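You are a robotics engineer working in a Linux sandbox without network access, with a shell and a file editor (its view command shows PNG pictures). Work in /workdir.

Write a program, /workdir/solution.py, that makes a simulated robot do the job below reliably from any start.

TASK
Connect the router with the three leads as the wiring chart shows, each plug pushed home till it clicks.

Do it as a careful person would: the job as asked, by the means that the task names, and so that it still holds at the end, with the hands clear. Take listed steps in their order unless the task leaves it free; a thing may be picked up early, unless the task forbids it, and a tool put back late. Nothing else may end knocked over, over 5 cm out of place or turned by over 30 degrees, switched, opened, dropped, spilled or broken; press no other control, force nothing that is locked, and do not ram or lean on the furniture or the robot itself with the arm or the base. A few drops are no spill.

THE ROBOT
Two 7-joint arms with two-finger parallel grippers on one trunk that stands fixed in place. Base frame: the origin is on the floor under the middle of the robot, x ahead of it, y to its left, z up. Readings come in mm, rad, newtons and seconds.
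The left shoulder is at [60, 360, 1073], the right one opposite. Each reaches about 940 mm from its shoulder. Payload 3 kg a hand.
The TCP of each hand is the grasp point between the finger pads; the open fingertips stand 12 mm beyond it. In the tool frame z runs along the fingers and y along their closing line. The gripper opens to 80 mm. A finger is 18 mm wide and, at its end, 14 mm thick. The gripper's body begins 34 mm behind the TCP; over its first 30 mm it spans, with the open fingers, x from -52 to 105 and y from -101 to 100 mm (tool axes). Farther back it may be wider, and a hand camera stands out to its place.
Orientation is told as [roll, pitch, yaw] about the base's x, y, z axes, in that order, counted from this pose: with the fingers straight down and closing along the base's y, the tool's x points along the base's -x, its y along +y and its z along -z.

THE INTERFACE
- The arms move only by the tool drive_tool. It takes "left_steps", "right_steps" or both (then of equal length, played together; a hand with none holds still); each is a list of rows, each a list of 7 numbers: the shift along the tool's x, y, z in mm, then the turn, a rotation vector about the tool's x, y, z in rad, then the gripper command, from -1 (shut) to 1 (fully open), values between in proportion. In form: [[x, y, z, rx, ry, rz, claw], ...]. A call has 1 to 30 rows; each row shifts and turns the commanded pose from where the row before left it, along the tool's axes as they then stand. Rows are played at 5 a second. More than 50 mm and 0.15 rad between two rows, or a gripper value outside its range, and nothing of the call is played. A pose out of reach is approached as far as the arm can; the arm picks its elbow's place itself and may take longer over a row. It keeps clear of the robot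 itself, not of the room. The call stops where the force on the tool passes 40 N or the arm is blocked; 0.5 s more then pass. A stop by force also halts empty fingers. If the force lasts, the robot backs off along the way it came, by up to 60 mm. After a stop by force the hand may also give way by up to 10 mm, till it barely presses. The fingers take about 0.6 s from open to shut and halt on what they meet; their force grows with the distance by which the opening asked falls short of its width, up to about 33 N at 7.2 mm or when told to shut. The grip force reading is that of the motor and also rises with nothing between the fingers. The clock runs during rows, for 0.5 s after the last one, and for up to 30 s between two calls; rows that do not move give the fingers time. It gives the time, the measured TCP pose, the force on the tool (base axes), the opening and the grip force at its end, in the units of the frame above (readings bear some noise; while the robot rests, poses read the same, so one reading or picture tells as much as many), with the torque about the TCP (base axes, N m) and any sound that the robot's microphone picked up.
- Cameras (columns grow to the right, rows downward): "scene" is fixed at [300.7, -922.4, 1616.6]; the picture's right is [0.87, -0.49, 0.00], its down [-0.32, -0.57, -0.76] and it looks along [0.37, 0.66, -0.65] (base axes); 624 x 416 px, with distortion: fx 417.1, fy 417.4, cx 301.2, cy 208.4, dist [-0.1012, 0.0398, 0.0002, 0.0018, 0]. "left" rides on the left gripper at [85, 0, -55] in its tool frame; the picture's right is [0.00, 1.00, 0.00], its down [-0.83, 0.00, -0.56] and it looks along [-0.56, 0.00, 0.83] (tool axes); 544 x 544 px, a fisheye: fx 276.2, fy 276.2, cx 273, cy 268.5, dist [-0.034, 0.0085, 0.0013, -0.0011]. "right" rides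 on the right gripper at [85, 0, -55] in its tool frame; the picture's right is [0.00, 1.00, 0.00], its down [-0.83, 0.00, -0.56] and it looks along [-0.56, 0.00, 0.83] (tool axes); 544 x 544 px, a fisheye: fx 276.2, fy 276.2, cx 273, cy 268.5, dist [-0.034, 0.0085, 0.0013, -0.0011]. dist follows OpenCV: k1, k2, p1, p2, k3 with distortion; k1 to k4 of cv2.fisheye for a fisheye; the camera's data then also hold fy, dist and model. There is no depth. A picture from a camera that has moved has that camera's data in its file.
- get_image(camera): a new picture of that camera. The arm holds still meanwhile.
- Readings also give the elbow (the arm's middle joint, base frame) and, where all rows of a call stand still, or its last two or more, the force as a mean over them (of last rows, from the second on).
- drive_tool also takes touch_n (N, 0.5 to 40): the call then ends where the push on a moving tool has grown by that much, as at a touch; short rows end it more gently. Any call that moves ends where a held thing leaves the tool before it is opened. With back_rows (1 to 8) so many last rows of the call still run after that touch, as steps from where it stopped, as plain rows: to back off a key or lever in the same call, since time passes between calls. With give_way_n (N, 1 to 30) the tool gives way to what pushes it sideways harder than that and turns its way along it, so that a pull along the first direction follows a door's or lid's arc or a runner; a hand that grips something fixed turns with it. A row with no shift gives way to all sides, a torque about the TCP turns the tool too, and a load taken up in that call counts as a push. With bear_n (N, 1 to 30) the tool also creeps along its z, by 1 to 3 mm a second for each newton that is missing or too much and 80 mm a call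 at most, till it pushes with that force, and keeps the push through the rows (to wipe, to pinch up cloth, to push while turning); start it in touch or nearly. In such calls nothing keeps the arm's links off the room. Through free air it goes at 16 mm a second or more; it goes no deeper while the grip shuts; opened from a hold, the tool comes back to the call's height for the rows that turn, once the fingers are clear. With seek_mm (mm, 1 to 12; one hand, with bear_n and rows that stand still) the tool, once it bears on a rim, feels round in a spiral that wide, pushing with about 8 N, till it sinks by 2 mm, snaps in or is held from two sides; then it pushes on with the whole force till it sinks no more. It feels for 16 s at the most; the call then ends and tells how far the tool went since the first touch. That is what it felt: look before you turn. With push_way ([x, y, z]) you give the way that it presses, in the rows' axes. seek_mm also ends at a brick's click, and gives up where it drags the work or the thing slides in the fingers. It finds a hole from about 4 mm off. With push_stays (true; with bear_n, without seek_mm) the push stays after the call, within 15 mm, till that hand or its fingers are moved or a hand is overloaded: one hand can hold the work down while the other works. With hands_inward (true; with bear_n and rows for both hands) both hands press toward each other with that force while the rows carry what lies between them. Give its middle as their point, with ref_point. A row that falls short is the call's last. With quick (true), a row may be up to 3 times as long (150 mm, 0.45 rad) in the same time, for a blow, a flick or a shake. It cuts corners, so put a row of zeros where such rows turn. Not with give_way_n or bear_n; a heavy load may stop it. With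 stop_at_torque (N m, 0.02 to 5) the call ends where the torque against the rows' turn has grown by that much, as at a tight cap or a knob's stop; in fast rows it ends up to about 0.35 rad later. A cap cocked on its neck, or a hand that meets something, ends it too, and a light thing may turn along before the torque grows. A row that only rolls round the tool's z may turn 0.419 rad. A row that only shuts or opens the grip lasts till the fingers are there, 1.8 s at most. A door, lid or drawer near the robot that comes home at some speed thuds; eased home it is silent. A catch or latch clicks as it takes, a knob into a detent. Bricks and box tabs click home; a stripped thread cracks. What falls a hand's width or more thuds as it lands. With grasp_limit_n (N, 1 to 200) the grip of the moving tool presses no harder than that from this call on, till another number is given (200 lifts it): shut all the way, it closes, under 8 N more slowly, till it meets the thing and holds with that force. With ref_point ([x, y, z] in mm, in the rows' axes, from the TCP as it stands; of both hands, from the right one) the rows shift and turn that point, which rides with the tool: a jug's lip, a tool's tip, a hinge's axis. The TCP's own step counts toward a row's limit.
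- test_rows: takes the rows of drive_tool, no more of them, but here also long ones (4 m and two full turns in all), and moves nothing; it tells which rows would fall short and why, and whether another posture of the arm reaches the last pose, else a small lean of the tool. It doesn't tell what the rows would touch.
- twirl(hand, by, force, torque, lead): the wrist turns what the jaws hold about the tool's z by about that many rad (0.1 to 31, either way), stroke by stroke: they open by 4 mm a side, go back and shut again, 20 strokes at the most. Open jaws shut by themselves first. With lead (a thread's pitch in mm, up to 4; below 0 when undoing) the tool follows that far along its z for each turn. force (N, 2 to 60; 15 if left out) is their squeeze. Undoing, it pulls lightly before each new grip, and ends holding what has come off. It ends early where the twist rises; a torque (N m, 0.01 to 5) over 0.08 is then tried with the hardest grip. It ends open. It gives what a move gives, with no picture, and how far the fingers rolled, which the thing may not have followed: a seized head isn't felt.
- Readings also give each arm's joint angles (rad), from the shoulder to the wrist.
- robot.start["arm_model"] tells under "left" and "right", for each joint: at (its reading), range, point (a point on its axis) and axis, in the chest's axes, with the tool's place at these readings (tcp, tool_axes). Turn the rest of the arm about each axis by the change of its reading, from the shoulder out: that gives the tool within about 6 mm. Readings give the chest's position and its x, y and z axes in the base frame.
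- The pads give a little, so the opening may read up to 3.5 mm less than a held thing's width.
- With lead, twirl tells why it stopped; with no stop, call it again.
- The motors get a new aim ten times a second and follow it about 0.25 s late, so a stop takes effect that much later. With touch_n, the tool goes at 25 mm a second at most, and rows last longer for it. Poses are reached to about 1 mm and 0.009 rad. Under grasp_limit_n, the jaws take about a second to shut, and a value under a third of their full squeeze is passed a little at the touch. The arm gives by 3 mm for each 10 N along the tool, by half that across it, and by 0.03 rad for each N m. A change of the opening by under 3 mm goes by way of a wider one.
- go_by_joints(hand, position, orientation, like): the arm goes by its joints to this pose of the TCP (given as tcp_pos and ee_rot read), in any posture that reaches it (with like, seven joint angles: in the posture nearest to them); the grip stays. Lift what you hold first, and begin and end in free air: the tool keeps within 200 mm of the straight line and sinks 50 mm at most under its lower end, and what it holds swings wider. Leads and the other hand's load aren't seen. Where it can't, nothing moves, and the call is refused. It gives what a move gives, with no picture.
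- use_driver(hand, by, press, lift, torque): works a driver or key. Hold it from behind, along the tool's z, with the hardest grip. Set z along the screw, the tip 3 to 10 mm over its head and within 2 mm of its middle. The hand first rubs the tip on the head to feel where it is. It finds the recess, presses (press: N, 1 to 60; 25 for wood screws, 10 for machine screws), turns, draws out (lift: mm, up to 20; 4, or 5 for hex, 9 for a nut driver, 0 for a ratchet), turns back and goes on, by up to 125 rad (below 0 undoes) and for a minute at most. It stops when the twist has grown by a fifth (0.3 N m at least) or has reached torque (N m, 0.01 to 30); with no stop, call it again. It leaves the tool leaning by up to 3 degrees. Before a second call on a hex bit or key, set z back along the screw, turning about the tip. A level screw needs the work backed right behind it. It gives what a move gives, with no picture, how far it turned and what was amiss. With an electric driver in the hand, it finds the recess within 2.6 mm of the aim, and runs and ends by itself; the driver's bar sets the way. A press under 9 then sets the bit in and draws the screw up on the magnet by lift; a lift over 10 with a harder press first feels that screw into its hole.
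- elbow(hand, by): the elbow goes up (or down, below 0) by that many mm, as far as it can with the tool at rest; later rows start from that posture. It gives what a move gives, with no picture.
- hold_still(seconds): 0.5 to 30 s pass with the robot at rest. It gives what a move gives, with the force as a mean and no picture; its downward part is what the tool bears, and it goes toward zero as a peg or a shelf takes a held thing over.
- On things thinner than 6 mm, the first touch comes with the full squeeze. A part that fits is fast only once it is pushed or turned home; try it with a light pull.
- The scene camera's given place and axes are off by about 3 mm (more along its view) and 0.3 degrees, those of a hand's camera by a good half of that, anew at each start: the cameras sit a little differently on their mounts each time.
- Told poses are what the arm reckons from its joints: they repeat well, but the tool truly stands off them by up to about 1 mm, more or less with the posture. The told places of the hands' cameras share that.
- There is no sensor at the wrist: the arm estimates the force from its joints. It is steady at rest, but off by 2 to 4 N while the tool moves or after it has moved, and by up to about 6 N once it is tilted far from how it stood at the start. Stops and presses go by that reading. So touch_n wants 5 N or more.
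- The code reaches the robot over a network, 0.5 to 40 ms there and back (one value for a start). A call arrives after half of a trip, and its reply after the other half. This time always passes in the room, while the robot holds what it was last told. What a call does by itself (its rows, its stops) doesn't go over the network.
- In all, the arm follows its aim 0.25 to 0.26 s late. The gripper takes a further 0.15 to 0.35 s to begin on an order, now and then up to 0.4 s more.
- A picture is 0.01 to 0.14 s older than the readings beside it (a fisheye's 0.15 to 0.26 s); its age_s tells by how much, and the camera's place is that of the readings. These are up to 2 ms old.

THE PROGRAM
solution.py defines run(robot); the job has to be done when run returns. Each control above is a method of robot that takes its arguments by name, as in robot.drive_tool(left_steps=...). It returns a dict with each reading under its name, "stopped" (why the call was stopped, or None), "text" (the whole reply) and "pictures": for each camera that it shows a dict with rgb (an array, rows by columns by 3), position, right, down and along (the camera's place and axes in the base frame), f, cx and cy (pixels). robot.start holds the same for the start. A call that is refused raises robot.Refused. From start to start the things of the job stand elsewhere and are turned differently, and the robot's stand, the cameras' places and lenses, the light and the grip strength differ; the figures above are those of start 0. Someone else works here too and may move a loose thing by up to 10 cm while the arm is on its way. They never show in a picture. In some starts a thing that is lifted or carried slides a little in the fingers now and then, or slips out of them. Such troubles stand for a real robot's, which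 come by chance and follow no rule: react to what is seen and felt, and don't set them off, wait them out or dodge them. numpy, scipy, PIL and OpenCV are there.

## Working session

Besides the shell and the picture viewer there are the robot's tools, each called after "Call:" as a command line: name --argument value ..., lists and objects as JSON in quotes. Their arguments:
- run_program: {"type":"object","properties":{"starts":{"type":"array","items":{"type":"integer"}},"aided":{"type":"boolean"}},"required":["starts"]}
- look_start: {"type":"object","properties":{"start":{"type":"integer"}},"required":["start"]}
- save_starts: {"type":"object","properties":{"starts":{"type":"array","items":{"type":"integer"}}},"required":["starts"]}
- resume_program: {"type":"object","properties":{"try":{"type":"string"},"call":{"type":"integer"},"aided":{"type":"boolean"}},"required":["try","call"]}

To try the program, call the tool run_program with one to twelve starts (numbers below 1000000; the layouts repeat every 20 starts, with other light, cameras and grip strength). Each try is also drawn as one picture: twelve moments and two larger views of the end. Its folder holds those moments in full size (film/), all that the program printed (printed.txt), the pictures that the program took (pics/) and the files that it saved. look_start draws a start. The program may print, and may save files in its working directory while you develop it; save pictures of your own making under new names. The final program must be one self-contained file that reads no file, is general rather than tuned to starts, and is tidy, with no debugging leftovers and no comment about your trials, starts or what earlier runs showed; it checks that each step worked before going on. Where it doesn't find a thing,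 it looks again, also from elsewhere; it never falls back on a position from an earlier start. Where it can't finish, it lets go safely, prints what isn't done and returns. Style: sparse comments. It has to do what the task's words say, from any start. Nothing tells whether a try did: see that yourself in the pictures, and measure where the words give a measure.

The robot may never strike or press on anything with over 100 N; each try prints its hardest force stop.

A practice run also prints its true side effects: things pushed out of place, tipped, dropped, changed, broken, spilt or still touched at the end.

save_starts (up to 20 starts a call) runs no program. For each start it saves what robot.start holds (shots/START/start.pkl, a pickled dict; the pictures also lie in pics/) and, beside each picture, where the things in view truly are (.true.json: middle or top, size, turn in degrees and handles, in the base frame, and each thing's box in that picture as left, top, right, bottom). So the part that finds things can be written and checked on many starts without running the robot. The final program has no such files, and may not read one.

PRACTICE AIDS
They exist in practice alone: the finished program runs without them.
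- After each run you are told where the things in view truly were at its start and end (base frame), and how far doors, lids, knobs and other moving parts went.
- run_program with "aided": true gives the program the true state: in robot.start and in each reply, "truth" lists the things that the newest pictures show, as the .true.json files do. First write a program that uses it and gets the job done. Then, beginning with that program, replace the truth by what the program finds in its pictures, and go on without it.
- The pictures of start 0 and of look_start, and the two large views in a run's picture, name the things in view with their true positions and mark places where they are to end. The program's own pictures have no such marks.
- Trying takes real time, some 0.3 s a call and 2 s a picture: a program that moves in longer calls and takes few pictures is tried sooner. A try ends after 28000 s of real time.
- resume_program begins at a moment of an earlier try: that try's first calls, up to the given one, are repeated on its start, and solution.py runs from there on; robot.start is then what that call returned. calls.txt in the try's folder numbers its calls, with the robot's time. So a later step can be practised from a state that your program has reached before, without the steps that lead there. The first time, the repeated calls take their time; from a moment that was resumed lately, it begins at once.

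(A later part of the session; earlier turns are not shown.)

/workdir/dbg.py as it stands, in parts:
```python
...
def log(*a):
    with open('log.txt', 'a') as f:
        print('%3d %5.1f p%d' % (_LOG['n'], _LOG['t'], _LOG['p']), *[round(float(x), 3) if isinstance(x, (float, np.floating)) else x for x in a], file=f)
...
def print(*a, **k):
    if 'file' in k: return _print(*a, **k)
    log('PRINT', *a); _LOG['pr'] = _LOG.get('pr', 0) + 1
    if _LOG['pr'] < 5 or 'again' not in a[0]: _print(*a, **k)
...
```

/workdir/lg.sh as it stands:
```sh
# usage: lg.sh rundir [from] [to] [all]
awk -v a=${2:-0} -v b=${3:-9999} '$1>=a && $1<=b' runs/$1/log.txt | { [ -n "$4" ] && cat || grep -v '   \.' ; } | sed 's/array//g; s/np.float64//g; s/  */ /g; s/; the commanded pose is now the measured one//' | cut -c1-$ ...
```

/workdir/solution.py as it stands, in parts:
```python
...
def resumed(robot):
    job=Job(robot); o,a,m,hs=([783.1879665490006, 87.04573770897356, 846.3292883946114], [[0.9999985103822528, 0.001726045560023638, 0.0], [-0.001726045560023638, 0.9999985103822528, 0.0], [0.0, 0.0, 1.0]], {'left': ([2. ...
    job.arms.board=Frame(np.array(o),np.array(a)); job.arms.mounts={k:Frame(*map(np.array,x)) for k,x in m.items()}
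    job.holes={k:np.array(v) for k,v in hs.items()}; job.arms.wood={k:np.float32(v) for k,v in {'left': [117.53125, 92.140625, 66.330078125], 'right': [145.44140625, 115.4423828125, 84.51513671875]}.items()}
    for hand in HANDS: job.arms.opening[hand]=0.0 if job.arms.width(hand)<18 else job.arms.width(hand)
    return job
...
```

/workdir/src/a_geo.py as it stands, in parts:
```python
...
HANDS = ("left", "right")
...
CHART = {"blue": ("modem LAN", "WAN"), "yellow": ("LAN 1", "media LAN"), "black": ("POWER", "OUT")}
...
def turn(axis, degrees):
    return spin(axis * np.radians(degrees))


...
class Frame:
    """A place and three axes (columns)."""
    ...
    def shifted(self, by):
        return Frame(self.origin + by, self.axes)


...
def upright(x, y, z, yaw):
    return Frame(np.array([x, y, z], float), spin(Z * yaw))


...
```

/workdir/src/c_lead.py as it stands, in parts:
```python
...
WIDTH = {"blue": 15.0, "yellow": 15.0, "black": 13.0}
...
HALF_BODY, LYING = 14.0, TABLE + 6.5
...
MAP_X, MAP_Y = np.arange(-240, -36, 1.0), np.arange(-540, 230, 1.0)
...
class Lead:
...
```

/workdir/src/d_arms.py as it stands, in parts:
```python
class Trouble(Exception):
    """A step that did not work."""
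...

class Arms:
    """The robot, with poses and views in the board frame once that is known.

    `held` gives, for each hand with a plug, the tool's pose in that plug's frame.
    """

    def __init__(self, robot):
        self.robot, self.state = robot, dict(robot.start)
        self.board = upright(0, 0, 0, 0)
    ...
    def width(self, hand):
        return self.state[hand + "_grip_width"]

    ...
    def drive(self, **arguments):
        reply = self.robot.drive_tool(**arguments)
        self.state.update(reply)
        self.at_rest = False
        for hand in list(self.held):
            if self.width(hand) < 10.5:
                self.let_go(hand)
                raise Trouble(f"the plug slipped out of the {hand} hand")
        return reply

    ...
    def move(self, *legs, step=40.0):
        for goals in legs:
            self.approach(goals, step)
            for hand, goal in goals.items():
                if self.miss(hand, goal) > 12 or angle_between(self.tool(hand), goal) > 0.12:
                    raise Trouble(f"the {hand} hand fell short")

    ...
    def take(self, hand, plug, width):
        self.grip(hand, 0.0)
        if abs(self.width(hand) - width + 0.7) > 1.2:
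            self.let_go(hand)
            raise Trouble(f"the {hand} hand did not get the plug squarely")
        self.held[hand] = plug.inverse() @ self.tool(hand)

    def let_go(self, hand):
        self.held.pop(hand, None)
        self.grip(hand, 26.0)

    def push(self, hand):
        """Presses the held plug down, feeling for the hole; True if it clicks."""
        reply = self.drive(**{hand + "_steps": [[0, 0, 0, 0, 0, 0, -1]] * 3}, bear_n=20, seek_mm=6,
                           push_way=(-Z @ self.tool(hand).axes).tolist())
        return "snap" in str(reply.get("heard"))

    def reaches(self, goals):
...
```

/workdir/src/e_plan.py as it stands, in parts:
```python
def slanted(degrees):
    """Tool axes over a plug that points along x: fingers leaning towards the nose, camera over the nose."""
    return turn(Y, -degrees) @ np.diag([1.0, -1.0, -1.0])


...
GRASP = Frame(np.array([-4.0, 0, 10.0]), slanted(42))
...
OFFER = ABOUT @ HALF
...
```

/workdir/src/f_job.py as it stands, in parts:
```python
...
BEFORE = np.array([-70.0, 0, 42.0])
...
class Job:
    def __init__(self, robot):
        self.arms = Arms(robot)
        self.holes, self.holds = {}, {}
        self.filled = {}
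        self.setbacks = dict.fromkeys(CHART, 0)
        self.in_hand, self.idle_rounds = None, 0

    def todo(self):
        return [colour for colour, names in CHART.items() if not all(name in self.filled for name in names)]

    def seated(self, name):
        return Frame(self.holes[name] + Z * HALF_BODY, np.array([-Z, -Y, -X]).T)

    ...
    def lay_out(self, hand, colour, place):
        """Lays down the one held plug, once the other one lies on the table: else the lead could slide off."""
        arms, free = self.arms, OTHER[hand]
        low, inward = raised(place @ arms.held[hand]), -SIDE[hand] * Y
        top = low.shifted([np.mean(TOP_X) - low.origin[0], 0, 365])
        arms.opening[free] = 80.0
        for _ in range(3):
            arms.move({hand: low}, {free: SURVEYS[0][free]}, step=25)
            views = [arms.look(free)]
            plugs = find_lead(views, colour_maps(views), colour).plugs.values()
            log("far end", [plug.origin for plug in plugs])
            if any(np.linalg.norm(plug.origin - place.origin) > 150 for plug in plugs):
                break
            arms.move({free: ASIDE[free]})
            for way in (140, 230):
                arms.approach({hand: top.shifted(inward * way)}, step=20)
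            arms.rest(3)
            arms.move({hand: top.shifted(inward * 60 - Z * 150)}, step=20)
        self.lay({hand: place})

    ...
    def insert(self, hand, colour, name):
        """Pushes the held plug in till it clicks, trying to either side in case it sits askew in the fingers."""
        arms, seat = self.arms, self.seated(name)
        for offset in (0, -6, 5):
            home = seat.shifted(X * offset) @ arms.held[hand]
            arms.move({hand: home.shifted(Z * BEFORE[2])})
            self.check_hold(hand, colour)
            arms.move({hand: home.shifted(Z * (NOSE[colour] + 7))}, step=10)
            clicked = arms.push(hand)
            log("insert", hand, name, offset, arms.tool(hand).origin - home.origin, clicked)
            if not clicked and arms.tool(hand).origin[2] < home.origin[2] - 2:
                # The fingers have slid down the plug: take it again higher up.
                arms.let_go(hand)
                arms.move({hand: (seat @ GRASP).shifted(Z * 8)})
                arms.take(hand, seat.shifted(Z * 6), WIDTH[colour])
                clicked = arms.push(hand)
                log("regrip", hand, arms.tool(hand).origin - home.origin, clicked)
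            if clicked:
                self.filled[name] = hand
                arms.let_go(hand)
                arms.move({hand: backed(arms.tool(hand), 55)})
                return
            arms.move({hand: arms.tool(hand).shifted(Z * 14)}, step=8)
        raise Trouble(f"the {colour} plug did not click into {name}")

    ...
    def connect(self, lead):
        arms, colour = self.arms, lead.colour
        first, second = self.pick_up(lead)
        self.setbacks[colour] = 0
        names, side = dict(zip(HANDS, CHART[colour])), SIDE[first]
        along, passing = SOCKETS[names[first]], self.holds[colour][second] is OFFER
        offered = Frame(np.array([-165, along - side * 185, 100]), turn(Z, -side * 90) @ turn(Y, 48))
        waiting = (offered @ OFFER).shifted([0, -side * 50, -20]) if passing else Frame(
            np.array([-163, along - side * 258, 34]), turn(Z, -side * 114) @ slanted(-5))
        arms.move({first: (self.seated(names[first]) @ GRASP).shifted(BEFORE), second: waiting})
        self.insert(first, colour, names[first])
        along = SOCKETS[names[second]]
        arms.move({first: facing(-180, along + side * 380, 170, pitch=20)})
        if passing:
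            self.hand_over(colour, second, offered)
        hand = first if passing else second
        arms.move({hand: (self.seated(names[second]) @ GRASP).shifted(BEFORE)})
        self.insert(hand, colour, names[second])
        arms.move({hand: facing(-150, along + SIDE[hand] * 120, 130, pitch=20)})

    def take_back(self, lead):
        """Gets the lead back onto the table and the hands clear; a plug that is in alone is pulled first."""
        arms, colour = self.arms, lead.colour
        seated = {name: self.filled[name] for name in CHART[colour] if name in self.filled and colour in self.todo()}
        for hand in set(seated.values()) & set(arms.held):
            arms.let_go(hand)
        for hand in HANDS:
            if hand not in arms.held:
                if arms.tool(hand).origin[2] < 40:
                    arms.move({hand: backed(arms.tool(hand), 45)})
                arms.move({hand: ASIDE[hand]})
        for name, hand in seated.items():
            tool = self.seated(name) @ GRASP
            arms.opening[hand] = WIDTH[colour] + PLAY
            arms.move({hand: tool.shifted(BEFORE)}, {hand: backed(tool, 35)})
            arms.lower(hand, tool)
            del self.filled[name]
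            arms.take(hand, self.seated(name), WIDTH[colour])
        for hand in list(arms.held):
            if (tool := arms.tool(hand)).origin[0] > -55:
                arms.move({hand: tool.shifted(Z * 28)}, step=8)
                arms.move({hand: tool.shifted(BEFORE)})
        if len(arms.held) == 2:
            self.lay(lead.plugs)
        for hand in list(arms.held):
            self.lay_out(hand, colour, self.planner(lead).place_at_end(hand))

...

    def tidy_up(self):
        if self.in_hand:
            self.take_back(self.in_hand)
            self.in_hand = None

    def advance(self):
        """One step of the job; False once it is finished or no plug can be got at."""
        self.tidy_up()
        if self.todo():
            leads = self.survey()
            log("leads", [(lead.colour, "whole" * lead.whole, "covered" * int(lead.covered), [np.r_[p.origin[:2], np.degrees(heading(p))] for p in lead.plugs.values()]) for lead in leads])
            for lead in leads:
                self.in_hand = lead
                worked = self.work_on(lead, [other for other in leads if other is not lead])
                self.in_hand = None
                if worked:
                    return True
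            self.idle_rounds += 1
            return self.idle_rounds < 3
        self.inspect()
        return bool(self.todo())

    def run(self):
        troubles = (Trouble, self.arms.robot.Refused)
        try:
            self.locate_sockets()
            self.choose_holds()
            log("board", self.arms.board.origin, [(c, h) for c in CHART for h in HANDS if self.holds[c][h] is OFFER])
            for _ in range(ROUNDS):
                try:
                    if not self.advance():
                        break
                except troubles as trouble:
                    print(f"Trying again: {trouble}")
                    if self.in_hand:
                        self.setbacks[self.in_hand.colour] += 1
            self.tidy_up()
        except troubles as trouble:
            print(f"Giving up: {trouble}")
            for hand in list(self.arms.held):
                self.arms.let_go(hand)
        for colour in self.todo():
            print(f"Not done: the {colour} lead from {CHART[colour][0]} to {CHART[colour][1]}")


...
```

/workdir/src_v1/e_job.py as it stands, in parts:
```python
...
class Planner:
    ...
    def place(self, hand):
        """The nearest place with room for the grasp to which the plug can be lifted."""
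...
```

```bash
cd /workdir && W=210 sh lg.sh 017_start51 | grep -v " look \| hold " | sed "s/'whole', //g; s/'', //g"
```

```text
 6 0.0 p0 board [783.2 87. 846.3] []
 14 156.4 p4 leads [('yellow', [([-180.2, -358.6, -95.3])]), ('blue', 'covered', [([-188.6, 152.5, 109.2]), ([ -85. , -209.3, -88.8])])]
 14 156.4 p4 stretch yellow right [-196. -326. -39.5]
 25 175.8 p6 far end []
 34 198.5 p7 far end [([-55.9, 26.7, -39.5])]
 44 210.4 p9 leads [('yellow', [([-60.1, 20.6, 90.1]), ([-195. , -327.2, -92.7])]), ('blue', 'covered', [([-188.6, 152.4, 109.2]), ([ -85. , -209.1, -89. ])])]
 44 210.4 p9 stretch yellow right [-196. -326. -39.5]
 55 228.7 p11 far end [([-93. , 40.9, -39.5]), ([-181.1, -221.1, -39.5])]
 65 238.6 p13 leads [('yellow', [([-95.9, 35.1, 97.4]), ([-195.4, -326.6, -90.5])]), ('blue', 'covered', [([-188.7, 152.4, 109.4]), ([ -85. , -209.5, -89.3])])]
 65 238.6 p13 cramped ['left'] {} {'left': ([-196. , 51.1, -39.5])}
 81 259.1 p16 leads [('yellow', [([-196.7, 50.2, 110.3]), ([-197.2, -323.5, -81.3])]), ('blue', [([-188.6, 152.4, 109.3]), ([ -84.9, -209.3, -88.9])])]
103 289.4 p19 insert left LAN 1 0 [1. 0.7 0.9] True
112 307.1 p20 insert right media LAN 0 [1.5 1.3 8.4] False
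118 321.6 p21 insert right media LAN -6 [ 5. -0.2 11. ] False
124 334.0 p22 insert right media LAN 5 [-3.8 1.5 8.2] False
125 334.9 p22 PRINT Trying again: the yellow plug did not click into media LAN
127 339.9 p22 SHORT left hand out of reach, approached as far as the arm can: row 10 (row 10: the arm would meet the other arm; short by 29.0 mm and 0.052 rad)
127 339.9 p22 PRINT Trying again: the left hand fell short
129 346.3 p22 SHORT left hand out of reach, approached as far as the arm can: row 10 (row 10: the arm would meet the other arm; short by 28.0 mm and 0.052 rad)
129 346.3 p22 PRINT Trying again: the left hand fell short
131 351.9 p22 SHORT left hand out of reach, approached as far as the arm can: row 10 (row 10: the arm would meet the other arm; short by 28.0 mm and 0.052 rad)
131 351.9 p22 PRINT Trying again: the left hand fell short
133 357.7 p22 SHORT left hand out of reach, approached as far as the arm can: row 10 (row 10: the arm would meet the other arm; short by 28.0 mm and 0.052 rad)
133 357.7 p22 PRINT Trying again: the left hand fell short
135 364.1 p22 SHORT left hand out of reach, approached as far as the arm can: row 10 (row 10: the arm would meet the other arm; short by 27.0 mm and 0.052 rad)
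135 364.1 p22 PRINT Trying again: the left hand fell short
137 370.7 p22 SHORT left hand out of reach, approached as far as the arm can: row 10 (row 10: the arm would meet the other arm; short by 27.0 mm and 0.052 rad)
137 370.7 p22 PRINT Trying again: the left hand fell short
139 375.9 p22 SHORT left hand out of reach, approached as far as the arm can: row 10 (row 10: the arm would meet the other arm; short by 28.0 mm and 0.052 rad)
139 375.9 p22 PRINT Trying again: the left hand fell short
141 381.1 p22 SHORT left hand out of reach, approached as far as the arm can: row 10 (row 10: the arm would meet the other arm; short by 27.0 mm and 0.052 rad)
141 381.1 p22 PRINT Trying again: the left hand fell short
143 386.3 p22 SHORT left hand out of reach, approached as far as the arm can: row 10 (row 10: the arm would meet the other arm; short by 28.0 mm and 0.052 rad)
143 386.3 p22 PRINT Trying again: the left hand fell short
145 392.9 p22 SHORT left hand out of reach, approached as far as the arm can: row 10 (row 10: the arm would meet the other arm; short by 27.0 mm and 0.052 rad)
145 392.9 p22 PRINT Trying again: the left hand fell short
147 399.5 p22 SHORT left hand out of reach, approached as far as the arm can: row 10 (row 10: the arm would meet the other arm; short by 27.0 mm and 0.052 rad)
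147 399.5 p22 PRINT Trying again: the left hand fell short
149 404.6 p22 SHORT left hand out of reach, approached as far as the arm can: row 10 (row 10: the arm would meet the other arm; short by 29.0 mm and 0.052 rad)
149 404.6 p22 PRINT Trying again: the left hand fell short
151 409.4 p22 SHORT left hand out of reach, approached as far as the arm can: row 10 (row 10: the arm would meet the other arm; short by 27.0 mm and 0.052 rad)
151 409.4 p22 PRINT Trying again: the left hand fell short
153 414.5 p22 SHORT left hand out of reach, approached as far as the arm can: row 10 (row 10: the arm would meet the other arm; short by 27.0 mm and 0.052 rad)
153 414.5 p22 PRINT Trying again: the left hand fell short
155 421.0 p22 SHORT left hand out of reach, approached as far as the arm can: row 10 (row 10: the arm would meet the other arm; short by 27.0 mm and 0.052 rad)
155 421.0 p22 PRINT Trying again: the left hand fell short
157 426.9 p22 SHORT left hand out of reach, approached as far as the arm can: row 10 (row 10: the arm would meet the other arm; short by 27.0 mm and 0.052 rad)
157 426.9 p22 PRINT Trying again: the left hand fell short
159 432.6 p22 SHORT left hand out of reach, approached as far as the arm can: row 10 (row 10: the arm would meet the other arm; short by 28.0 mm and 0.052 rad)
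159 432.6 p22 PRINT Trying again: the left hand fell short
161 439.0 p22 SHORT left hand out of reach, approached as far as the arm can: row 10 (row 10: the arm would meet the other arm; short by 27.0 mm and 0.052 rad)
161 439.0 p22 PRINT Trying again: the left hand fell short
163 444.2 p22 SHORT left hand out of reach, approached as far as the arm can: row 10 (row 10: the arm would meet the other arm; short by 29.0 mm and 0.052 rad)
163 444.2 p22 PRINT Trying again: the left hand fell short
165 450.6 p22 SHORT left hand out of reach, approached as far as the arm can: row 10 (row 10: the arm would meet the other arm; short by 27.0 mm and 0.052 rad)
165 450.6 p22 PRINT Trying again: the left hand fell short
167 456.9 p22 SHORT left hand out of reach, approached as far as the arm can: row 10 (row 10: the arm would meet the other arm; short by 28.0 mm and 0.052 rad)
167 456.9 p22 PRINT Trying again: the left hand fell short
169 461.9 p22 SHORT left hand out of reach, approached as far as the arm can: row 10 (row 10: the arm would meet the other arm; short by 27.0 mm and 0.052 rad)
169 461.9 p22 PRINT Trying again: the left hand fell short
171 467.1 p22 SHORT left hand out of reach, approached as far as the arm can: row 10 (row 10: the arm would meet the other arm; short by 28.0 mm and 0.052 rad)
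171 467.1 p22 PRINT Trying again: the left hand fell short
173 472.3 p22 SHORT left hand out of reach, approached as far as the arm can: row 10 (row 10: the arm would meet the other arm; short by 28.0 mm and 0.052 rad)
173 472.3 p22 PRINT Trying again: the left hand fell short
175 477.4 p22 SHORT left hand out of reach, approached as far as the arm can: row 10 (row 10: the arm would meet the other arm; short by 28.0 mm and 0.052 rad)
175 477.4 p22 PRINT Trying again: the left hand fell short
177 484.0 p22 SHORT left hand out of reach, approached as far as the arm can: row 10 (row 10: the arm would meet the other arm; short by 27.0 mm and 0.052 rad)
177 484.0 p22 PRINT Trying again: the left hand fell short
179 490.6 p22 SHORT left hand out of reach, approached as far as the arm can: row 10 (row 10: the arm would meet the other arm; short by 27.0 mm and 0.052 rad)
179 490.6 p22 PRINT Trying again: the left hand fell short
181 496.9 p22 SHORT left hand out of reach, approached as far as the arm can: row 10 (row 10: the arm would meet the other arm; short by 27.0 mm and 0.052 rad)
181 496.9 p22 PRINT Trying again: the left hand fell short
183 502.0 p22 SHORT left hand out of reach, approached as far as the arm can: row 10 (row 10: the arm would meet the other arm; short by 28.0 mm and 0.052 rad)
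183 502.0 p22 PRINT Trying again: the left hand fell short
185 507.2 p22 SHORT left hand out of reach, approached as far as the arm can: row 10 (row 10: the arm would meet the other arm; short by 27.0 mm and 0.052 rad)
185 507.2 p22 PRINT Trying again: the left hand fell short
187 513.8 p22 SHORT left hand out of reach, approached as far as the arm can: row 10 (row 10: the arm would meet the other arm; short by 27.0 mm and 0.052 rad)
187 513.8 p22 PRINT Trying again: the left hand fell short
189 520.3 p22 SHORT left hand out of reach, approached as far as the arm can: row 10 (row 10: the arm would meet the other arm; short by 27.0 mm and 0.052 rad)
189 520.3 p22 PRINT Trying again: the left hand fell short
191 526.9 p22 SHORT left hand out of reach, approached as far as the arm can: row 10 (row 10: the arm would meet the other arm; short by 25.0 mm and 0.052 rad)
191 526.9 p22 PRINT Trying again: the left hand fell short
193 533.5 p22 SHORT left hand out of reach, approached as far as the arm can: row 10 (row 10: the arm would meet the other arm; short by 25.0 mm and 0.052 rad)
193 533.5 p22 PRINT Trying again: the left hand fell short
195 538.6 p22 SHORT left hand out of reach, approached as far as the arm can: row 10 (row 10: the arm would meet the other arm; short by 28.0 mm and 0.052 rad)
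195 538.6 p22 PRINT Trying again: the left hand fell short
197 544.4 p22 SHORT left hand out of reach, approached as far as the arm can: row 10 (row 10: the arm would meet the other arm; short by 27.0 mm and 0.052 rad)
197 544.4 p22 PRINT Trying again: the left hand fell short
199 550.4 p22 SHORT left hand out of reach, approached as far as the arm can: row 10 (row 10: the arm would meet the other arm; short by 27.0 mm and 0.052 rad)
199 550.4 p22 PRINT Giving up: the left hand fell short
200 551.5 p22 PRINT Not done: the blue lead from modem LAN to WAN
200 551.5 p22 PRINT Not done: the yellow lead from LAN 1 to media LAN
```

```bash
cd /workdir && W=220 sh lg.sh 017_start51 78 127 a | grep -v "\.hold" | sed 's/bla\[[^ ]* [^ ]* [^ ]* //g; s/blu\[[^ ]* [^ ]* [^ ]* //g; s/rem\[[^ ]* [^ ]* [^ ]*//g'; ls runs/017_start51/pics | grep png | tr '\n' ' '
```

```text
 78 258.1 p14 .drive l [674.3, 216.9, 976.6] w79.9 F[-0.5, 0.6, -0.9] r [672.3, -163.2, 976.1] w79.9 F[0.8, -1.5, 0.7] 
 80 259.1 p15 .truth left  yel[586, 142, 809]y18t95 yel[585, -238, 807]y-172t87
 81 259.1 p16 .truth right  yel[586, 142, 809]y18t95 yel[585, -238, 807]y-172t87
 81 259.1 p16 leads [('yellow', 'whole', '', [([-196.7, 50.2, 110.3]), ([-197.2, -323.5, -81.3])]), ('blue', 'whole', '', [([-188.6, 152.4, 109.3]), ([ -84.9, -209.3, -88.9])])]
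 82 263.8 p16 .drive l [588.7, 134.4, 851.8] w24.8 F[-1.8, 0.5, -1.6] r [584.2, -222.6, 891.9] w79.9 F[0.7, 0.3, 1.5] 
 84 264.8 p17 .truth left  yel[586, 142, 809]y18t95 yel[585, -238, 807]y-172t87
 84 264.8 p17 look left [-196.9 51.2 -39.5] 108.35 0.02 moved [-0.2 1. 0. ]
 85 265.7 p17 .drive l [588.1, 134.3, 835.1] w24.8 F[-0.4, 0.2, -0.8] 
 86 266.9 p17 .drive {'touch_n': 10} l [587.6, 134.9, 816.6] w24.8 F[-2.2, 1.2, -0.7] 
 87 268.3 p17 .drive l [587.6, 134.8, 817.1] w14.4 F[-2.5, 0.8, -0.4] 
 88 269.0 p17 .drive l [587.5, 134.5, 826.4] w14.8 F[-1.2, 0.8, -1.8] 
 89 270.5 p17 .drive l [590.6, 126.0, 841.4] w14.0 F[-1.3, 1.3, -0.2] 
 90 272.2 p17 .drive r [584.4, -232.7, 852.1] w24.5 F[-1.4, -0.2, 2.6] 
 92 273.2 p18 .truth right  yel[591, 126, 830]y18t63 yel[585, -243, 807]y-171t89
 92 273.2 p18 look right [-197.7 -328.9 -39.5] -80.384 0.008 moved [-0.5 -5.4 0. ]
 93 274.2 p18 .drive r [584.4, -236.5, 835.2] w24.5 F[-0.8, -1.3, 1.8] 
 94 275.5 p18 .drive {'touch_n': 10} r [584.5, -238.4, 816.5] w24.5 F[-0.1, -0.2, 1.5] 
 95 276.8 p18 .drive r [584.5, -238.4, 816.4] w14.0 F[1.0, -0.3, 1.0] 
 96 277.5 p18 .drive r [583.4, -237.7, 827.1] w14.0 F[0.1, -2.3, 1.8] 
 97 279.0 p18 .drive r [583.6, -228.0, 841.7] w14.0 F[1.0, -1.4, 1.5] 
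 98 281.8 p18 .drive l [703.0, 87.2, 906.2] w14.0 F[1.5, -1.8, 0.4] r [619.7, -170.0, 880.3] w14.0 F[1.0, -2.2, 0.9] 
 99 282.8 p18 .drive l [772.6, 87.6, 906.4] w14.0 F[-0.3, -0.7, 1.4] 
101 283.8 p19 .truth left  yel[783, 88, 899]y88t10 yel[621, -167, 870]y156t43
101 283.8 p19 hold left 14.0 [ 1.2 -0.2 -4.7] -9.301 0.028
102 285.2 p19 .drive l [773.8, 87.9, 884.8] w14.0 F[0.5, -1.5, 2.0] 
103 289.4 p19 .drive {'bear_n': 20, 'seek_mm': 6} l [773.9, 88.0, 865.2] w14.0 F[0.6, -1.8, 1.9] STOP stopped in row 3 (left hand): it sank and bears again, or is held from two sides HEARD snap
103 289.4 p19 insert left LAN 1 0 [1. 0.7 0.9] True
104 290.5 p19 .drive l [773.9, 88.0, 865.2] w26.3 F[0.7, -1.5, 1.8] 
105 291.4 p19 .drive l [732.3, 87.4, 898.6] w26.3 F[0.9, -2.6, 1.7] 
106 293.5 p19 .drive l [602.6, 287.1, 1017.1] w26.3 F[0.6, -1.3, 0.5] 
107 296.2 p19 .drive r [703.3, -94.0, 906.4] w14.4 F[0.6, -1.3, 0.4] 
108 297.2 p19 .drive r [772.1, -92.7, 906.2] w14.4 F[-0.2, -0.6, 0.2] 
110 298.2 p20 .truth right  yel[784, 89, 859]y89t3 yel[782, -93, 898]y90t1
110 298.2 p20 hold right 14.4 [ 3.1 1.3 -4.6] -0.244 0.011
111 299.6 p20 .drive r [774.1, -93.8, 884.2] w14.4 F[0.3, -1.7, 1.0] 
112 307.1 p20 .drive {'bear_n': 20, 'seek_mm': 6} r [774.8, -92.1, 871.9] w14.4 F[9.0, -1.2, -3.8] STOP stopped in row 3 (right hand): it sank and bears again, or is held from two sides 
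112 307.1 p20 insert right media LAN 0 [1.5 1.3 8.4] False
113 308.0 p20 .drive r [774.6, -92.2, 886.2] w14.0 F[1.8, -1.5, 0.4] 
114 308.9 p20 .drive r [767.3, -92.8, 905.7] w14.0 F[0.8, -2.2, 1.1] 
116 310.0 p21 .truth right  yel[784, 89, 859]y89t3 yel[773, -93, 895]y90t9
116 310.0 p21 hold right 14.0 [5.8 0.9 1. ] 6.256 0.001
117 311.5 p21 .drive r [767.8, -93.8, 884.2] w14.0 F[0.4, -1.6, 1.9] 
118 321.6 p21 .drive {'bear_n': 20, 'seek_mm': 6} r [772.3, -93.6, 874.5] w14.4 F[-5.5, -0.9, 4.4] STOP stopped in row 3 (right hand): it sank and bears again, or is held from two sides 
118 321.6 p21 insert right media LAN -6 [ 5. -0.2 11. ] False
119 322.5 p21 .drive r [771.9, -93.4, 888.1] w14.0 F[0.0, -1.3, 0.0] 
120 323.2 p21 .drive r [778.7, -93.6, 904.3] w14.0 F[1.6, 0.1, -1.7] 
122 324.2 p22 .truth right  yel[783, 89, 859]y89t3 yel[784, -94, 895]y90t11
122 324.2 p22 hold right 14.0 [4.6 0.8 0.7] 7.711 0.001
123 325.6 p22 .drive r [778.5, -93.8, 883.8] w14.0 F[0.2, -2.0, -0.4] 
124 334.0 p22 .drive {'bear_n': 20, 'seek_mm': 6} r [774.5, -91.9, 871.7] w14.4 F[-1.5, -1.8, 1.6] STOP stopped in row 3 (right hand): it sank and bears again, or is held from two sides 
124 334.0 p22 insert right media LAN 5 [-3.8 1.5 8.2] False
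125 334.9 p22 .drive r [774.6, -92.1, 885.4] w14.4 F[1.7, -1.7, 0.7] 
125 334.9 p22 PRINT Trying again: the yellow plug did not click into media LAN
126 336.6 p22 .drive l [603.8, 488.0, 1015.9] w26.3 F[-1.3, -0.8, -0.4] 
127 339.9 p22 .drive l [687.2, 150.2, 923.0] w25.2 F[0.9, -0.3, 1.9] 
127 339.9 p22 SHORT left hand out of reach, approached as far as the arm can: row 10 (row 10: the arm would meet the other arm; short by 29.0 mm and 0.052 rad)
127 339.9 p22 PRINT Trying again: the left hand fell short
154_left.png 155_right.png 159_left.png 160_right.png 163_right.png 173_left.png 184_left.png 194_left.png 195_right.png 198_right.png 207_left.png 217_left.png 218_right.png 221_left.png 234_left.png 235_right.png 239_left.png 247_right.png 257_left.png 267_right.png 273_right.png 280_right.png 
```

```bash
cd /workdir && python3 - <<'E'
import cv2,numpy as np
fs=['runs/017_start51/pics/%s.png'%n for n in ('247_right','267_right','273_right','280_right')]
ims=[cv2.resize(cv2.imread(f)[200:440,150:400],None,fx=1.6,fy=1.6,interpolation=cv2.INTER_CUBIC) for f in fs]
cv2.imwrite('v/m.png',np.hstack(ims))
E
grep -h -A0 "bear_n" runs/013_*/log.txt runs/014_*/log.txt | sed 's/.*STOP//' | sort | uniq -c; python3 - <<'E'
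import glob,re,numpy as np
rows=[]
for f in sorted(glob.glob('/workdir/runs/01[34]_*/log.txt')):
    L=open(f).read().split('\n')
    for i,l in enumerate(L):
        if 'bear_n' in l:
            t=float(l.split()[1])-float(L[i-1].split()[1]); F=eval(re.search(r'F(\[.*?\])',l).group(1))
            hold=[float(x) for x in re.search(r'\[(.*?)\]',L[i-2]).group(1).split()]
            ins=L[i+1]; d=[float(x) for x in re.search(r'\[(.*?)\]',ins).group(1).split()]
            rows.append((t,*F,*hold,*d,f[14:25],ins.split()[4:7]))
A=np.array([r[:10] for r in rows]); np.set_printoptions(precision=1,suppress=True,linewidth=200)
print('t F hold d'); print(np.percentile(A,[0,5,25,50,75,95,100],axis=0))
for r in sorted(rows,key=lambda r:-r[0])[:12]: print(np.array(r[:10]),r[10:])
E
```

```text
     77  stopped in row 3 (left hand): it sank and bears again, or is held from two sides; the commanded pose is now the measured one HEARD snap
     70  stopped in row 3 (right hand): it sank and bears again, or is held from two sides; the commanded pose is now the measured one HEARD snap
    146 --
t F hold d
[[  3.3  -3.8  -4.6  -3.   -2.8  -2.9 -10.7  -2.2  -1.4  -2.3]
 [  3.5  -2.5  -2.3  -1.   -1.4  -1.4  -6.6  -1.6  -1.1  -1.1]
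 [  4.   -0.9  -0.8   0.1  -0.7  -0.7  -5.1  -1.2  -0.4  -0.7]
 [  4.3   0.1   0.    1.3  -0.3  -0.1  -3.9  -0.9   0.1  -0.4]
 [  4.5   1.2   0.9   2.4   0.3   0.5  -2.6  -0.4   0.5   0.1]
 [  5.3   2.9   2.1   3.9   1.1   0.9   0.3   0.4   1.1   1.1]
 [  7.4   3.8   5.2   5.4   1.9   1.7   6.5   1.    2.    2. ]]
[ 7.4 -0.9 -0.9  0.9 -1.  -0.2 -4.2 -1.2  0.1 -2.3] ('013_start47', ['right', 'WAN', '0'])
[ 7.3  0.4 -0.2  2.9 -0.5 -0.3 -5.7 -1.3  0.2  0.1] ('013_start31', ['right', 'media', 'LAN'])
[ 7.  -0.8  2.1  2.9 -0.5  0.2 -5.8 -1.   0.5 -0.5] ('014_start44', ['right', 'media', 'LAN'])
[ 6.5  0.1  0.6  0.7 -0.   1.7 -3.1 -1.6  2.  -0.3] ('014_start58', ['left', 'LAN', '1'])
[ 5.8  1.2 -1.6 -0.6  1.   0.8 -6.7 -0.2  2.   1.1] ('013_start21', ['left', 'LAN', '1'])
[ 5.4 -2.2  0.8  3.2 -0.9  0.5 -8.2 -1.7 -0.5 -1. ] ('014_start52', ['right', 'media', 'LAN'])
[ 5.3  0.  -0.2  1.5 -0.4 -1.1 -3.9  0.1 -1.2 -0.7] ('014_start40', ['left', 'modem', 'LAN'])
[ 5.3 -2.8  1.7  1.  -0.3 -0.6 -5.2 -0.8 -1.2 -0.4] ('014_start49', ['right', 'WAN', '0'])
[ 5.2 -1.5  1.8  2.8 -0.6 -0.7 -3.7 -0.5 -1.2 -1.1] ('014_start44', ['right', 'WAN', '0'])
[ 5.   0.1  1.6  0.6 -0.5  0.2 -4.9 -1.1  0.7 -0.8] ('013_start17', ['left', 'WAN', '0'])
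[ 4.9  0.4 -2.3  2.2  0.5  1.4 -3.2 -0.7  1.6  0.5] ('014_start51', ['right', 'WAN', '0'])
[ 4.7  0.5  0.2  0.7 -0.4 -0.1 -4.4 -0.9  0.2 -1.2] ('014_start41', ['right', 'WAN', '0'])
```

View /workdir/v/m.png

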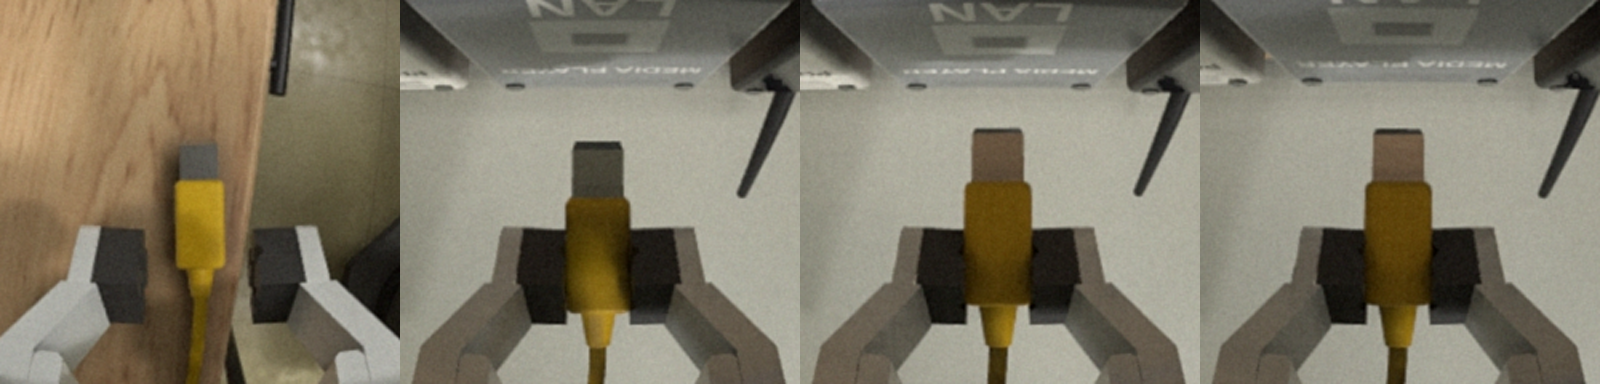

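```bash
cd /workdir && cat > t24.py <<'E'
import glob,re,numpy as np
np.set_printoptions(precision=1,suppress=True,linewidth=200)
rows=[]
for f in sorted(glob.glob('/workdir/runs/01[2-9]_*/log.txt')):
    L=open(f).read().split('\n')
    for i,l in enumerate(L):
        if ' hold ' in l and '.hold' not in l:
            hold=[float(x) for x in re.search(r'\[(.*?)\]',l).group(1).split()]; tilt=float(l.split()[-2])
            tr=[k for k in L[i-3:i] if '.truth' in k]; dr=[k for k in L[i-5:i] if '.drive' in k]
            if not tr: continue
            hand=l.split()[4]
            tcp=np.array(eval(re.search(hand[0]+r' (\[.*?\]) w',dr[-1]).group(1)))
            P=[(n,np.array(eval(c))+0.5*np.sign(eval(c)),float(t)) for n,c,t in re.findall(r'(\w\w\w)(\[.*?\])y-?\d+t([\d.]+)',tr[-1])]
            n,c,t=min(P,key=lambda p:np.linalg.norm(p[1]-tcp))
            rows.append((*hold,tilt,*(c-tcp),t,n,f[14:25],hand))
A=np.array([r[:8] for r in rows]); N=np.array([r[8] for r in rows])
for n in ('bla','yel','blu'):
    B=A[(N==n)&(A[:,7]<4)]; print(n,len(B),B.mean(0),B.std(0))
for r in rows:
    if r[7]>=4 or abs(r[3])>5 or abs(r[4]-10)>2.5 or abs(r[0])>3: print(np.array(r[:4]),np.array(r[4:8]),r[8:])
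E
python3 t24.py
```

```text
Traceback (most recent call last):
  File "/workdir/t24.py", line 8, in <module>
    hold=[float(x) for x in re.search(r'\[(.*?)\]',l).group(1).split()]; tilt=float(l.split()[-2])
                            ^^^^^^^^^^^^^^^^^^^^^^^^^^^^^^^
AttributeError: 'NoneType' object has no attribute 'group'
```

```bash
cd /workdir && sed -i 's/01\[2-9\]_/01[3-9]_/' t24.py && python3 t24.py
```

```text
bla 43 [-0.3 -0.2 -1.2  3.1 10.7 -0.3 -3.6  0.9] [0.7 0.8 2.7 2.9 0.7 0.7 0.8 0.6]
yel 46 [-0.1 -0.1 -5.2 -0.1 10.9  0.1 -5.8  0.9] [0.9 0.8 1.4 1.5 0.7 0.8 0.9 0.8]
blu 49 [-0.4 -0.1 -4.2  0.6 10.9  0.5 -5.5  0.9] [0.7 0.7 1.5 1.2 0.9 0.5 0.9 0.7]
[-0.4 -0.8  2.4  5.3] [10.5  0.5 -2.7  1. ] ('bla', '013_start17', 'left')
[ 1.2 -0.4 -2.4  1.7] [ 9.3  0.4 -4.8  4. ] ('bla', '013_start21', 'right')
[-0.2 -0.7 -0.8  5.2] [ 9.4 -1.3 -3.   1. ] ('bla', '013_start24', 'right')
[ 1.3 -1.2 -3.  -3.9] [10.9  0.8 -6.7  4. ] ('yel', '013_start24', 'left')
[ -1.5  -2.9  -2.7 -13.9] [11.3 -0.7 -3.6  1. ] ('bla', '013_start25', 'right')
[ 0.6 -0.3 -0.3 -1.7] [10.4 -0.4 -4.2  5. ] ('bla', '013_start33', 'left')
[ 1.3 -0.3 -3.5 -1.4] [11.  -1.1 -5.1 10. ] ('bla', '013_start33', 'right')
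[ 0.9 -2.1 -1.6  5.1] [ 9.  -0.8 -4.   5. ] ('bla', '013_start42', 'right')
[ 0.7 -1.1 -6.4 -3. ] [10.3 -0.8 -5.9  5. ] ('yel', '013_start42', 'right')
[ 0.1  1.1 -5.2 -5.3] [10.7  0.4 -7.1  8. ] ('yel', '013_start45', 'left')
[ 0.9  0.8 -6.1 -2.7] [13.   0.7 -6.8  6. ] ('blu', '013_start45', 'right')
[ 0.7  0.5 -1.3  5.1] [10.  -0.1 -4.5  1. ] ('bla', '014_start41', 'left')
[-0.6  0.8 -6.4 -0.3] [13.6  0.6 -4.7  3. ] ('blu', '014_start46', 'right')
[ 0.7 -0.7 -4.1 -4.9] [ 9.9  0.9 -6.7  6. ] ('yel', '014_start51', 'left')
[ 1.3  0.8 -5.2 -1.4] [11.4 -0.6 -7.5  4. ] ('yel', '014_start51', 'right')
[-0.3  0.5 -1.4  5.4] [11.4 -0.1 -3.6  1. ] ('bla', '014_start56', 'right')
[ 0.9 -0.4 -2.9 -5.2] [10.   1.1 -5.9  4. ] ('yel', '014_start57', 'left')
[-0.4 -0.7 -0.4  5.2] [ 9.9  0.8 -3.4  1. ] ('bla', '014_start57', 'left')
[ 1.4  0.8 -5.4  1.5] [11.8 -0.8 -5.8  4. ] ('bla', '014_start57', 'right')
[ 0.8 -0.1 -2.4  4.2] [ 11.7   0.1 -10.3   6. ] ('blu', '014_start57', 'left')
[ 1.2 -0.2 -4.7 -9.3] [10.9  0.9 -6.9 10. ] ('yel', '017_start51', 'left')
[ 3.1  1.3 -4.6 -0.2] [10.4 -0.8 -7.7  1. ] ('yel', '017_start51', 'right')
[5.8 0.9 1.  6.3] [  6.2  -0.7 -10.2   9. ] ('yel', '017_start51', 'right')
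[4.6 0.8 0.7 7.7] [ 5.8 -0.9 -8.8 11. ] ('yel', '017_start51', 'right')
```

```bash
cd /workdir && python3 - <<'E'
p='src/f_job.py'; s=open(p).read()
def rep(a,b):
    global s
    assert s.count(a)==1,(s.count(a),a)
    s=s.replace(a,b)
rep('''any(np.linalg.norm(plug.origin - place.origin) > 150 for plug in plugs)''','''any((plug.origin - place.origin) @ inward > 200 for plug in plugs)''')
rep('''        self.in_hand, self.idle_rounds = None, 0
''','''        self.in_hand, self.waiting, self.idle_rounds = None, {}, 0
        self.troubles = (Trouble, robot.Refused)
''')
rep('''        waiting = (offered @ OFFER).shifted([0, -side * 50, -20]) if passing else Frame(
            np.array([-163, along - side * 258, 34]), turn(Z, -side * 114) @ slanted(-5))
        arms.move({first: (self.seated(names[first]) @ GRASP).shifted(BEFORE), second: waiting})
''','''        self.waiting = {second: (offered @ OFFER).shifted([0, -side * 50, -20]) if passing else Frame(
            np.array([-163, along - side * 258, 34]), turn(Z, -side * 114) @ slanted(-5))}
        arms.move({first: (self.seated(names[first]) @ GRASP).shifted(BEFORE), **self.waiting})
''')
rep('''        for name, hand in seated.items():
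            tool = self.seated(name) @ GRASP
''','''        self.withdraw()
        for name, hand in seated.items():
            if arms.held:
                arms.move(self.waiting)
            tool = self.seated(name) @ GRASP
''')
rep('''            arms.take(hand, self.seated(name), WIDTH[colour])
        for hand in list(arms.held):
            if (tool := arms.tool(hand)).origin[0] > -55:
                arms.move({hand: tool.shifted(Z * 28)}, step=8)
                arms.move({hand: tool.shifted(BEFORE)})
''','''            arms.take(hand, self.seated(name), WIDTH[colour])
            self.withdraw()
''')
rep('''    def take_back(self, lead):
''','''    def withdraw(self):
        """Takes held plugs out of the sockets and away from them."""
        for hand in list(self.arms.held):
            if (tool := self.arms.tool(hand)).origin[0] > -55 and tool.origin[2] < 100:
                self.arms.move({hand: tool.shifted(Z * 28)}, step=8)
                self.arms.move({hand: tool.shifted(BEFORE)})

    def take_back(self, lead):
''')
rep('''    def tidy_up(self):
        if self.in_hand:
            self.take_back(self.in_hand)
            self.in_hand = None

''','''    def recover(self, lead):
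        """Clears up after a step that went wrong; if that keeps failing too, the hands first let go."""
        self.setbacks[lead.colour] += 1
        for attempt in range(6):
            try:
                return self.take_back(lead)
            except self.troubles as trouble:
                print(f"Trying again: {trouble}")
                if attempt >= 2:
                    self.arms.let_all_go()
        raise Trouble("the hands did not get clear")

''')
rep('''        self.tidy_up()
        if self.todo():''','''        if self.todo():''')
rep('''        troubles = (Trouble, self.arms.robot.Refused)
''','')
rep('''                except troubles as trouble:
                    print(f"Trying again: {trouble}")
                    if self.in_hand:
                        self.setbacks[self.in_hand.colour] += 1
            self.tidy_up()
        except troubles as trouble:
            print(f"Giving up: {trouble}")
            for hand in list(self.arms.held):
                self.arms.let_go(hand)
''','''                except self.troubles as trouble:
                    print(f"Trying again: {trouble}")
                    lead, self.in_hand = self.in_hand, None
                    if lead:
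                        self.recover(lead)
        except self.troubles as trouble:
            print(f"Giving up: {trouble}")
''')
open(p,'w').write(s)
p='src/d_arms.py'; s=open(p).read()
rep('''    def push(self, hand):''','''    def let_all_go(self):
        for hand in list(self.held):
            self.let_go(hand)

    def push(self, hand):''')
open(p,'w').write(s)
E
sed -n '/def connect/,$p' src/f_job.py | sed -n '18,140p'
```

```text
        self.insert(hand, colour, names[second])
        arms.move({hand: facing(-150, along + SIDE[hand] * 120, 130, pitch=20)})

    def withdraw(self):
        """Takes held plugs out of the sockets and away from them."""
        for hand in list(self.arms.held):
            if (tool := self.arms.tool(hand)).origin[0] > -55 and tool.origin[2] < 100:
                self.arms.move({hand: tool.shifted(Z * 28)}, step=8)
                self.arms.move({hand: tool.shifted(BEFORE)})

    def take_back(self, lead):
        """Gets the lead back onto the table and the hands clear; a plug that is in alone is pulled first."""
        arms, colour = self.arms, lead.colour
        seated = {name: self.filled[name] for name in CHART[colour] if name in self.filled and colour in self.todo()}
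        for hand in set(seated.values()) & set(arms.held):
            arms.let_go(hand)
        for hand in HANDS:
            if hand not in arms.held:
                if arms.tool(hand).origin[2] < 40:
                    arms.move({hand: backed(arms.tool(hand), 45)})
                arms.move({hand: ASIDE[hand]})
        self.withdraw()
        for name, hand in seated.items():
            if arms.held:
                arms.move(self.waiting)
            tool = self.seated(name) @ GRASP
            arms.opening[hand] = WIDTH[colour] + PLAY
            arms.move({hand: tool.shifted(BEFORE)}, {hand: backed(tool, 35)})
            arms.lower(hand, tool)
            del self.filled[name]
            arms.take(hand, self.seated(name), WIDTH[colour])
            self.withdraw()
        if len(arms.held) == 2:
            self.lay(lead.plugs)
        for hand in list(arms.held):
            self.lay_out(hand, colour, self.planner(lead).place_at_end(hand))

    def inspect(self):
        """Forgets any socket whose hole still shows."""
        self.arms.move(INSPECTION)
        views = [self.arms.look(hand) for hand in HANDS]
        for name in list(self.filled):
            if any(find_hole(view, upright(*self.holes[name], 0), name, 3) is not None for view in views):
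                print(f"{name} is empty again")
                del self.filled[name]

    def work_on(self, lead, others):
        """Takes the next step with the lead; False if there is none."""
        if any(name in self.filled for name in CHART[lead.colour]):
            self.take_back(lead)
            return True
        if not lead.whole or self.setbacks[lead.colour] % 3 == 2:
            return self.stretch(lead)
        if self.planner(lead).cramped():
            return self.make_room(lead, others) or self.stretch(lead)
        self.connect(lead)
        return True

    def recover(self, lead):
        """Clears up after a step that went wrong; if that keeps failing too, the hands first let go."""
        self.setbacks[lead.colour] += 1
        for attempt in range(6):
            try:
                return self.take_back(lead)
            except self.troubles as trouble:
                print(f"Trying again: {trouble}")
                if attempt >= 2:
                    self.arms.let_all_go()
        raise Trouble("the hands did not get clear")

    def advance(self):
        """One step of the job; False once it is finished or no plug can be got at."""
        if self.todo():
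            leads = self.survey()
            log("leads", [(lead.colour, "whole" * lead.whole, "covered" * int(lead.covered), [np.r_[p.origin[:2], np.degrees(heading(p))] for p in lead.plugs.values()]) for lead in leads])
            for lead in leads:
                self.in_hand = lead
                worked = self.work_on(lead, [other for other in leads if other is not lead])
                self.in_hand = None
                if worked:
                    return True
            self.idle_rounds += 1
            return self.idle_rounds < 3
        self.inspect()
        return bool(self.todo())

    def run(self):
        try:
            self.locate_sockets()
            self.choose_holds()
            log("board", self.arms.board.origin, [(c, h) for c in CHART for h in HANDS if self.holds[c][h] is OFFER])
            for _ in range(ROUNDS):
                try:
                    if not self.advance():
                        break
                except self.troubles as trouble:
                    print(f"Trying again: {trouble}")
                    lead, self.in_hand = self.in_hand, None
                    if lead:
                        self.recover(lead)
        except self.troubles as trouble:
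            print(f"Giving up: {trouble}")
        for colour in self.todo():
            print(f"Not done: the {colour} lead from {CHART[colour][0]} to {CHART[colour][1]}")


def run(robot):
    Job(robot).run()
```

```bash
cd /workdir && python3 - <<'E'
p='src/f_job.py'; s=open(p).read()
def rep(a,b):
    global s
    assert s.count(a)==1,(s.count(a),a)
    s=s.replace(a,b)
rep(" and tool.origin[2] < 100:",":")
open(p,'w').write(s)
p='src/d_arms.py'; s=open(p).read()
rep('''            if self.width(hand) < 10.5:
''','''            if self.width(hand) < 10.5 and not clicked(reply):
''')
rep('''        reply = self.drive(**{hand + "_steps": [[0, 0, 0, 0, 0, 0, -1]] * 3}, bear_n=20, seek_mm=6,
                           push_way=(-Z @ self.tool(hand).axes).tolist())
        return "snap" in str(reply.get("heard"))
''','''        return clicked(self.drive(**{hand + "_steps": [[0, 0, 0, 0, 0, 0, -1]] * 3}, bear_n=20, seek_mm=6,
                                  push_way=(-Z @ self.tool(hand).axes).tolist()))
''')
rep('''class Arms:''','''def clicked(reply):
    return "snap" in str(reply.get("heard"))


class Arms:''')
open(p,'w').write(s)
p='src/f_job.py'; s=open(p).read()
s=s.replace("clicked = arms.push","latched = arms.push").replace("not clicked and","not latched and").replace("if clicked:","if latched:").replace(", clicked)",", latched)")
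open(p,'w').write(s)
E
grep -n "clicked\|latched" src/*.py
cat > e4.py <<'E'
def run(robot):
    job=resumed(robot); job.locate_sockets=lambda:None; job.choose_holds=lambda:None
    job.holds={c:{h:GRASP for h in HANDS} for c in CHART}
    job.filled={'POWER':'left','OUT':'right','LAN 1':'left'}
    job.arms.held={'right':GRASP}
    job.waiting={'right':Frame(np.array([-163,-258,34.]),turn(Z,-114)@slanted(-5))}
    lead=Lead('yellow',{'left':upright(-196.7,50.2,LYING,np.radians(110.3)),'right':upright(-197.2,-323.5,LYING,np.radians(-81.3))},np.zeros((0,3)),True,False,np.zeros((len(MAP_X),len(MAP_Y))))
    job.recover(lead)
    job.run()
E
sh mkexp.sh 014_start51 e4.py; sed -n '243,248p' runs/017_start51/calls.txt; wc -l runs/017_start51/calls.txt; head -2 runs/017_start51/calls.txt
```

```text
src/d_arms.py:9:def clicked(reply):
src/d_arms.py:64:            if self.width(hand) < 10.5 and not clicked(reply):
src/d_arms.py:111:        return clicked(self.drive(**{hand + "_steps": [[0, 0, 0, 0, 0, 0, -1]] * 3}, bear_n=20, seek_mm=6,
src/f_job.py:214:            latched = arms.push(hand)
src/f_job.py:215:            log("insert", hand, name, offset, arms.tool(hand).origin - home.origin, latched)
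src/f_job.py:216:            if not latched and arms.tool(hand).origin[2] < home.origin[2] - 2:
src/f_job.py:221:                latched = arms.push(hand)
src/f_job.py:222:                log("regrip", hand, arms.tool(hand).origin - home.origin, latched)
src/f_job.py:223:            if latched:
243 325.6 s drive_tool
244 334.0 s drive_tool
245 334.9 s drive_tool
246 336.6 s drive_tool
247 339.9 s drive_tool
248 343.0 s drive_tool
320 runs/017_start51/calls.txt
1 6.2 s drive_tool
2 7.2 s hold_still
```

Call:
resume_program --try "017_start51" --call 245 --aided true

```text
start 51: the program ran to its end; ended at 512 s after 128 calls; force stops 1, the hardest at 40 N; side effects: none; picture: runs/018_start51/film.png
truly, at the start (base frame, mm): blue lead middle [660.0, 62.0, 803.0]; blue plug middle [594.0, 242.0, 806.0], turned 19.0 degrees; blue plug middle [698.0, -123.0, 806.0], turned -179.0 degrees; yellow lead middle [645.0, 69.0, 805.0]; yellow plug middle [674.0, 258.0, 806.0], turned -13.0 degrees; yellow plug middle [647.0, -123.0, 806.0], turned -171.0 degrees; black lead middle [608.0, -27.0, 803.0]; black plug middle [601.0, 164.0, 806.0], turned 2.0 degrees; black plug middle [614.0, -217.0, 806.0], turned -178.0 degrees; remote control middle [720.0, -350.0, 809.0], turned 160.0 degrees
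truly, at the end (base frame, mm): blue lead middle [785.0, 169.0, 962.0]; blue plug middle [783.0, 220.0, 858.0], turned 90.0 degrees; blue plug middle [783.0, 136.0, 859.0], turned 91.0 degrees; yellow lead middle [785.0, -14.0, 954.0]; yellow plug middle [784.0, 88.0, 859.0], turned 90.0 degrees; yellow plug middle [782.0, -93.0, 859.0], turned 90.0 degrees; black lead middle [791.0, -104.0, 955.0]; black plug middle [783.0, -8.0, 860.0], turned 89.0 degrees; black plug middle [783.0, -185.0, 860.0], turned 90.0 degrees; remote control middle [720.0, -350.0, 809.0], turned 160.0 degrees; folded blue t-shirt middle [652.0, 559.0, 771.0], turned -89.0 degrees; folded blue t-shirt middle [655.0, 563.0, 750.0], turned -91.0 degrees
truly, parts that move: top sideboard drawer slides from 0 (shut) to 308 (open) mm: 0 at the start, 0 to 0 on the way, 0 at the end; yellow spray button slides from 0 (shut) to 5 (open) mm: -0 at the start, -0 to -0 on the way, -0 at the end; left sideboard door turns from 0 (shut) to 108 (open) degrees: 0 at the start, 0 to 0 on the way, 0 at the end; small purple pump slides from 0 (shut) to 6 (open) mm: -0 at the start, -0 to -0 on the way, -0 at the end
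Trying again: the left hand did not get the plug squarely
```

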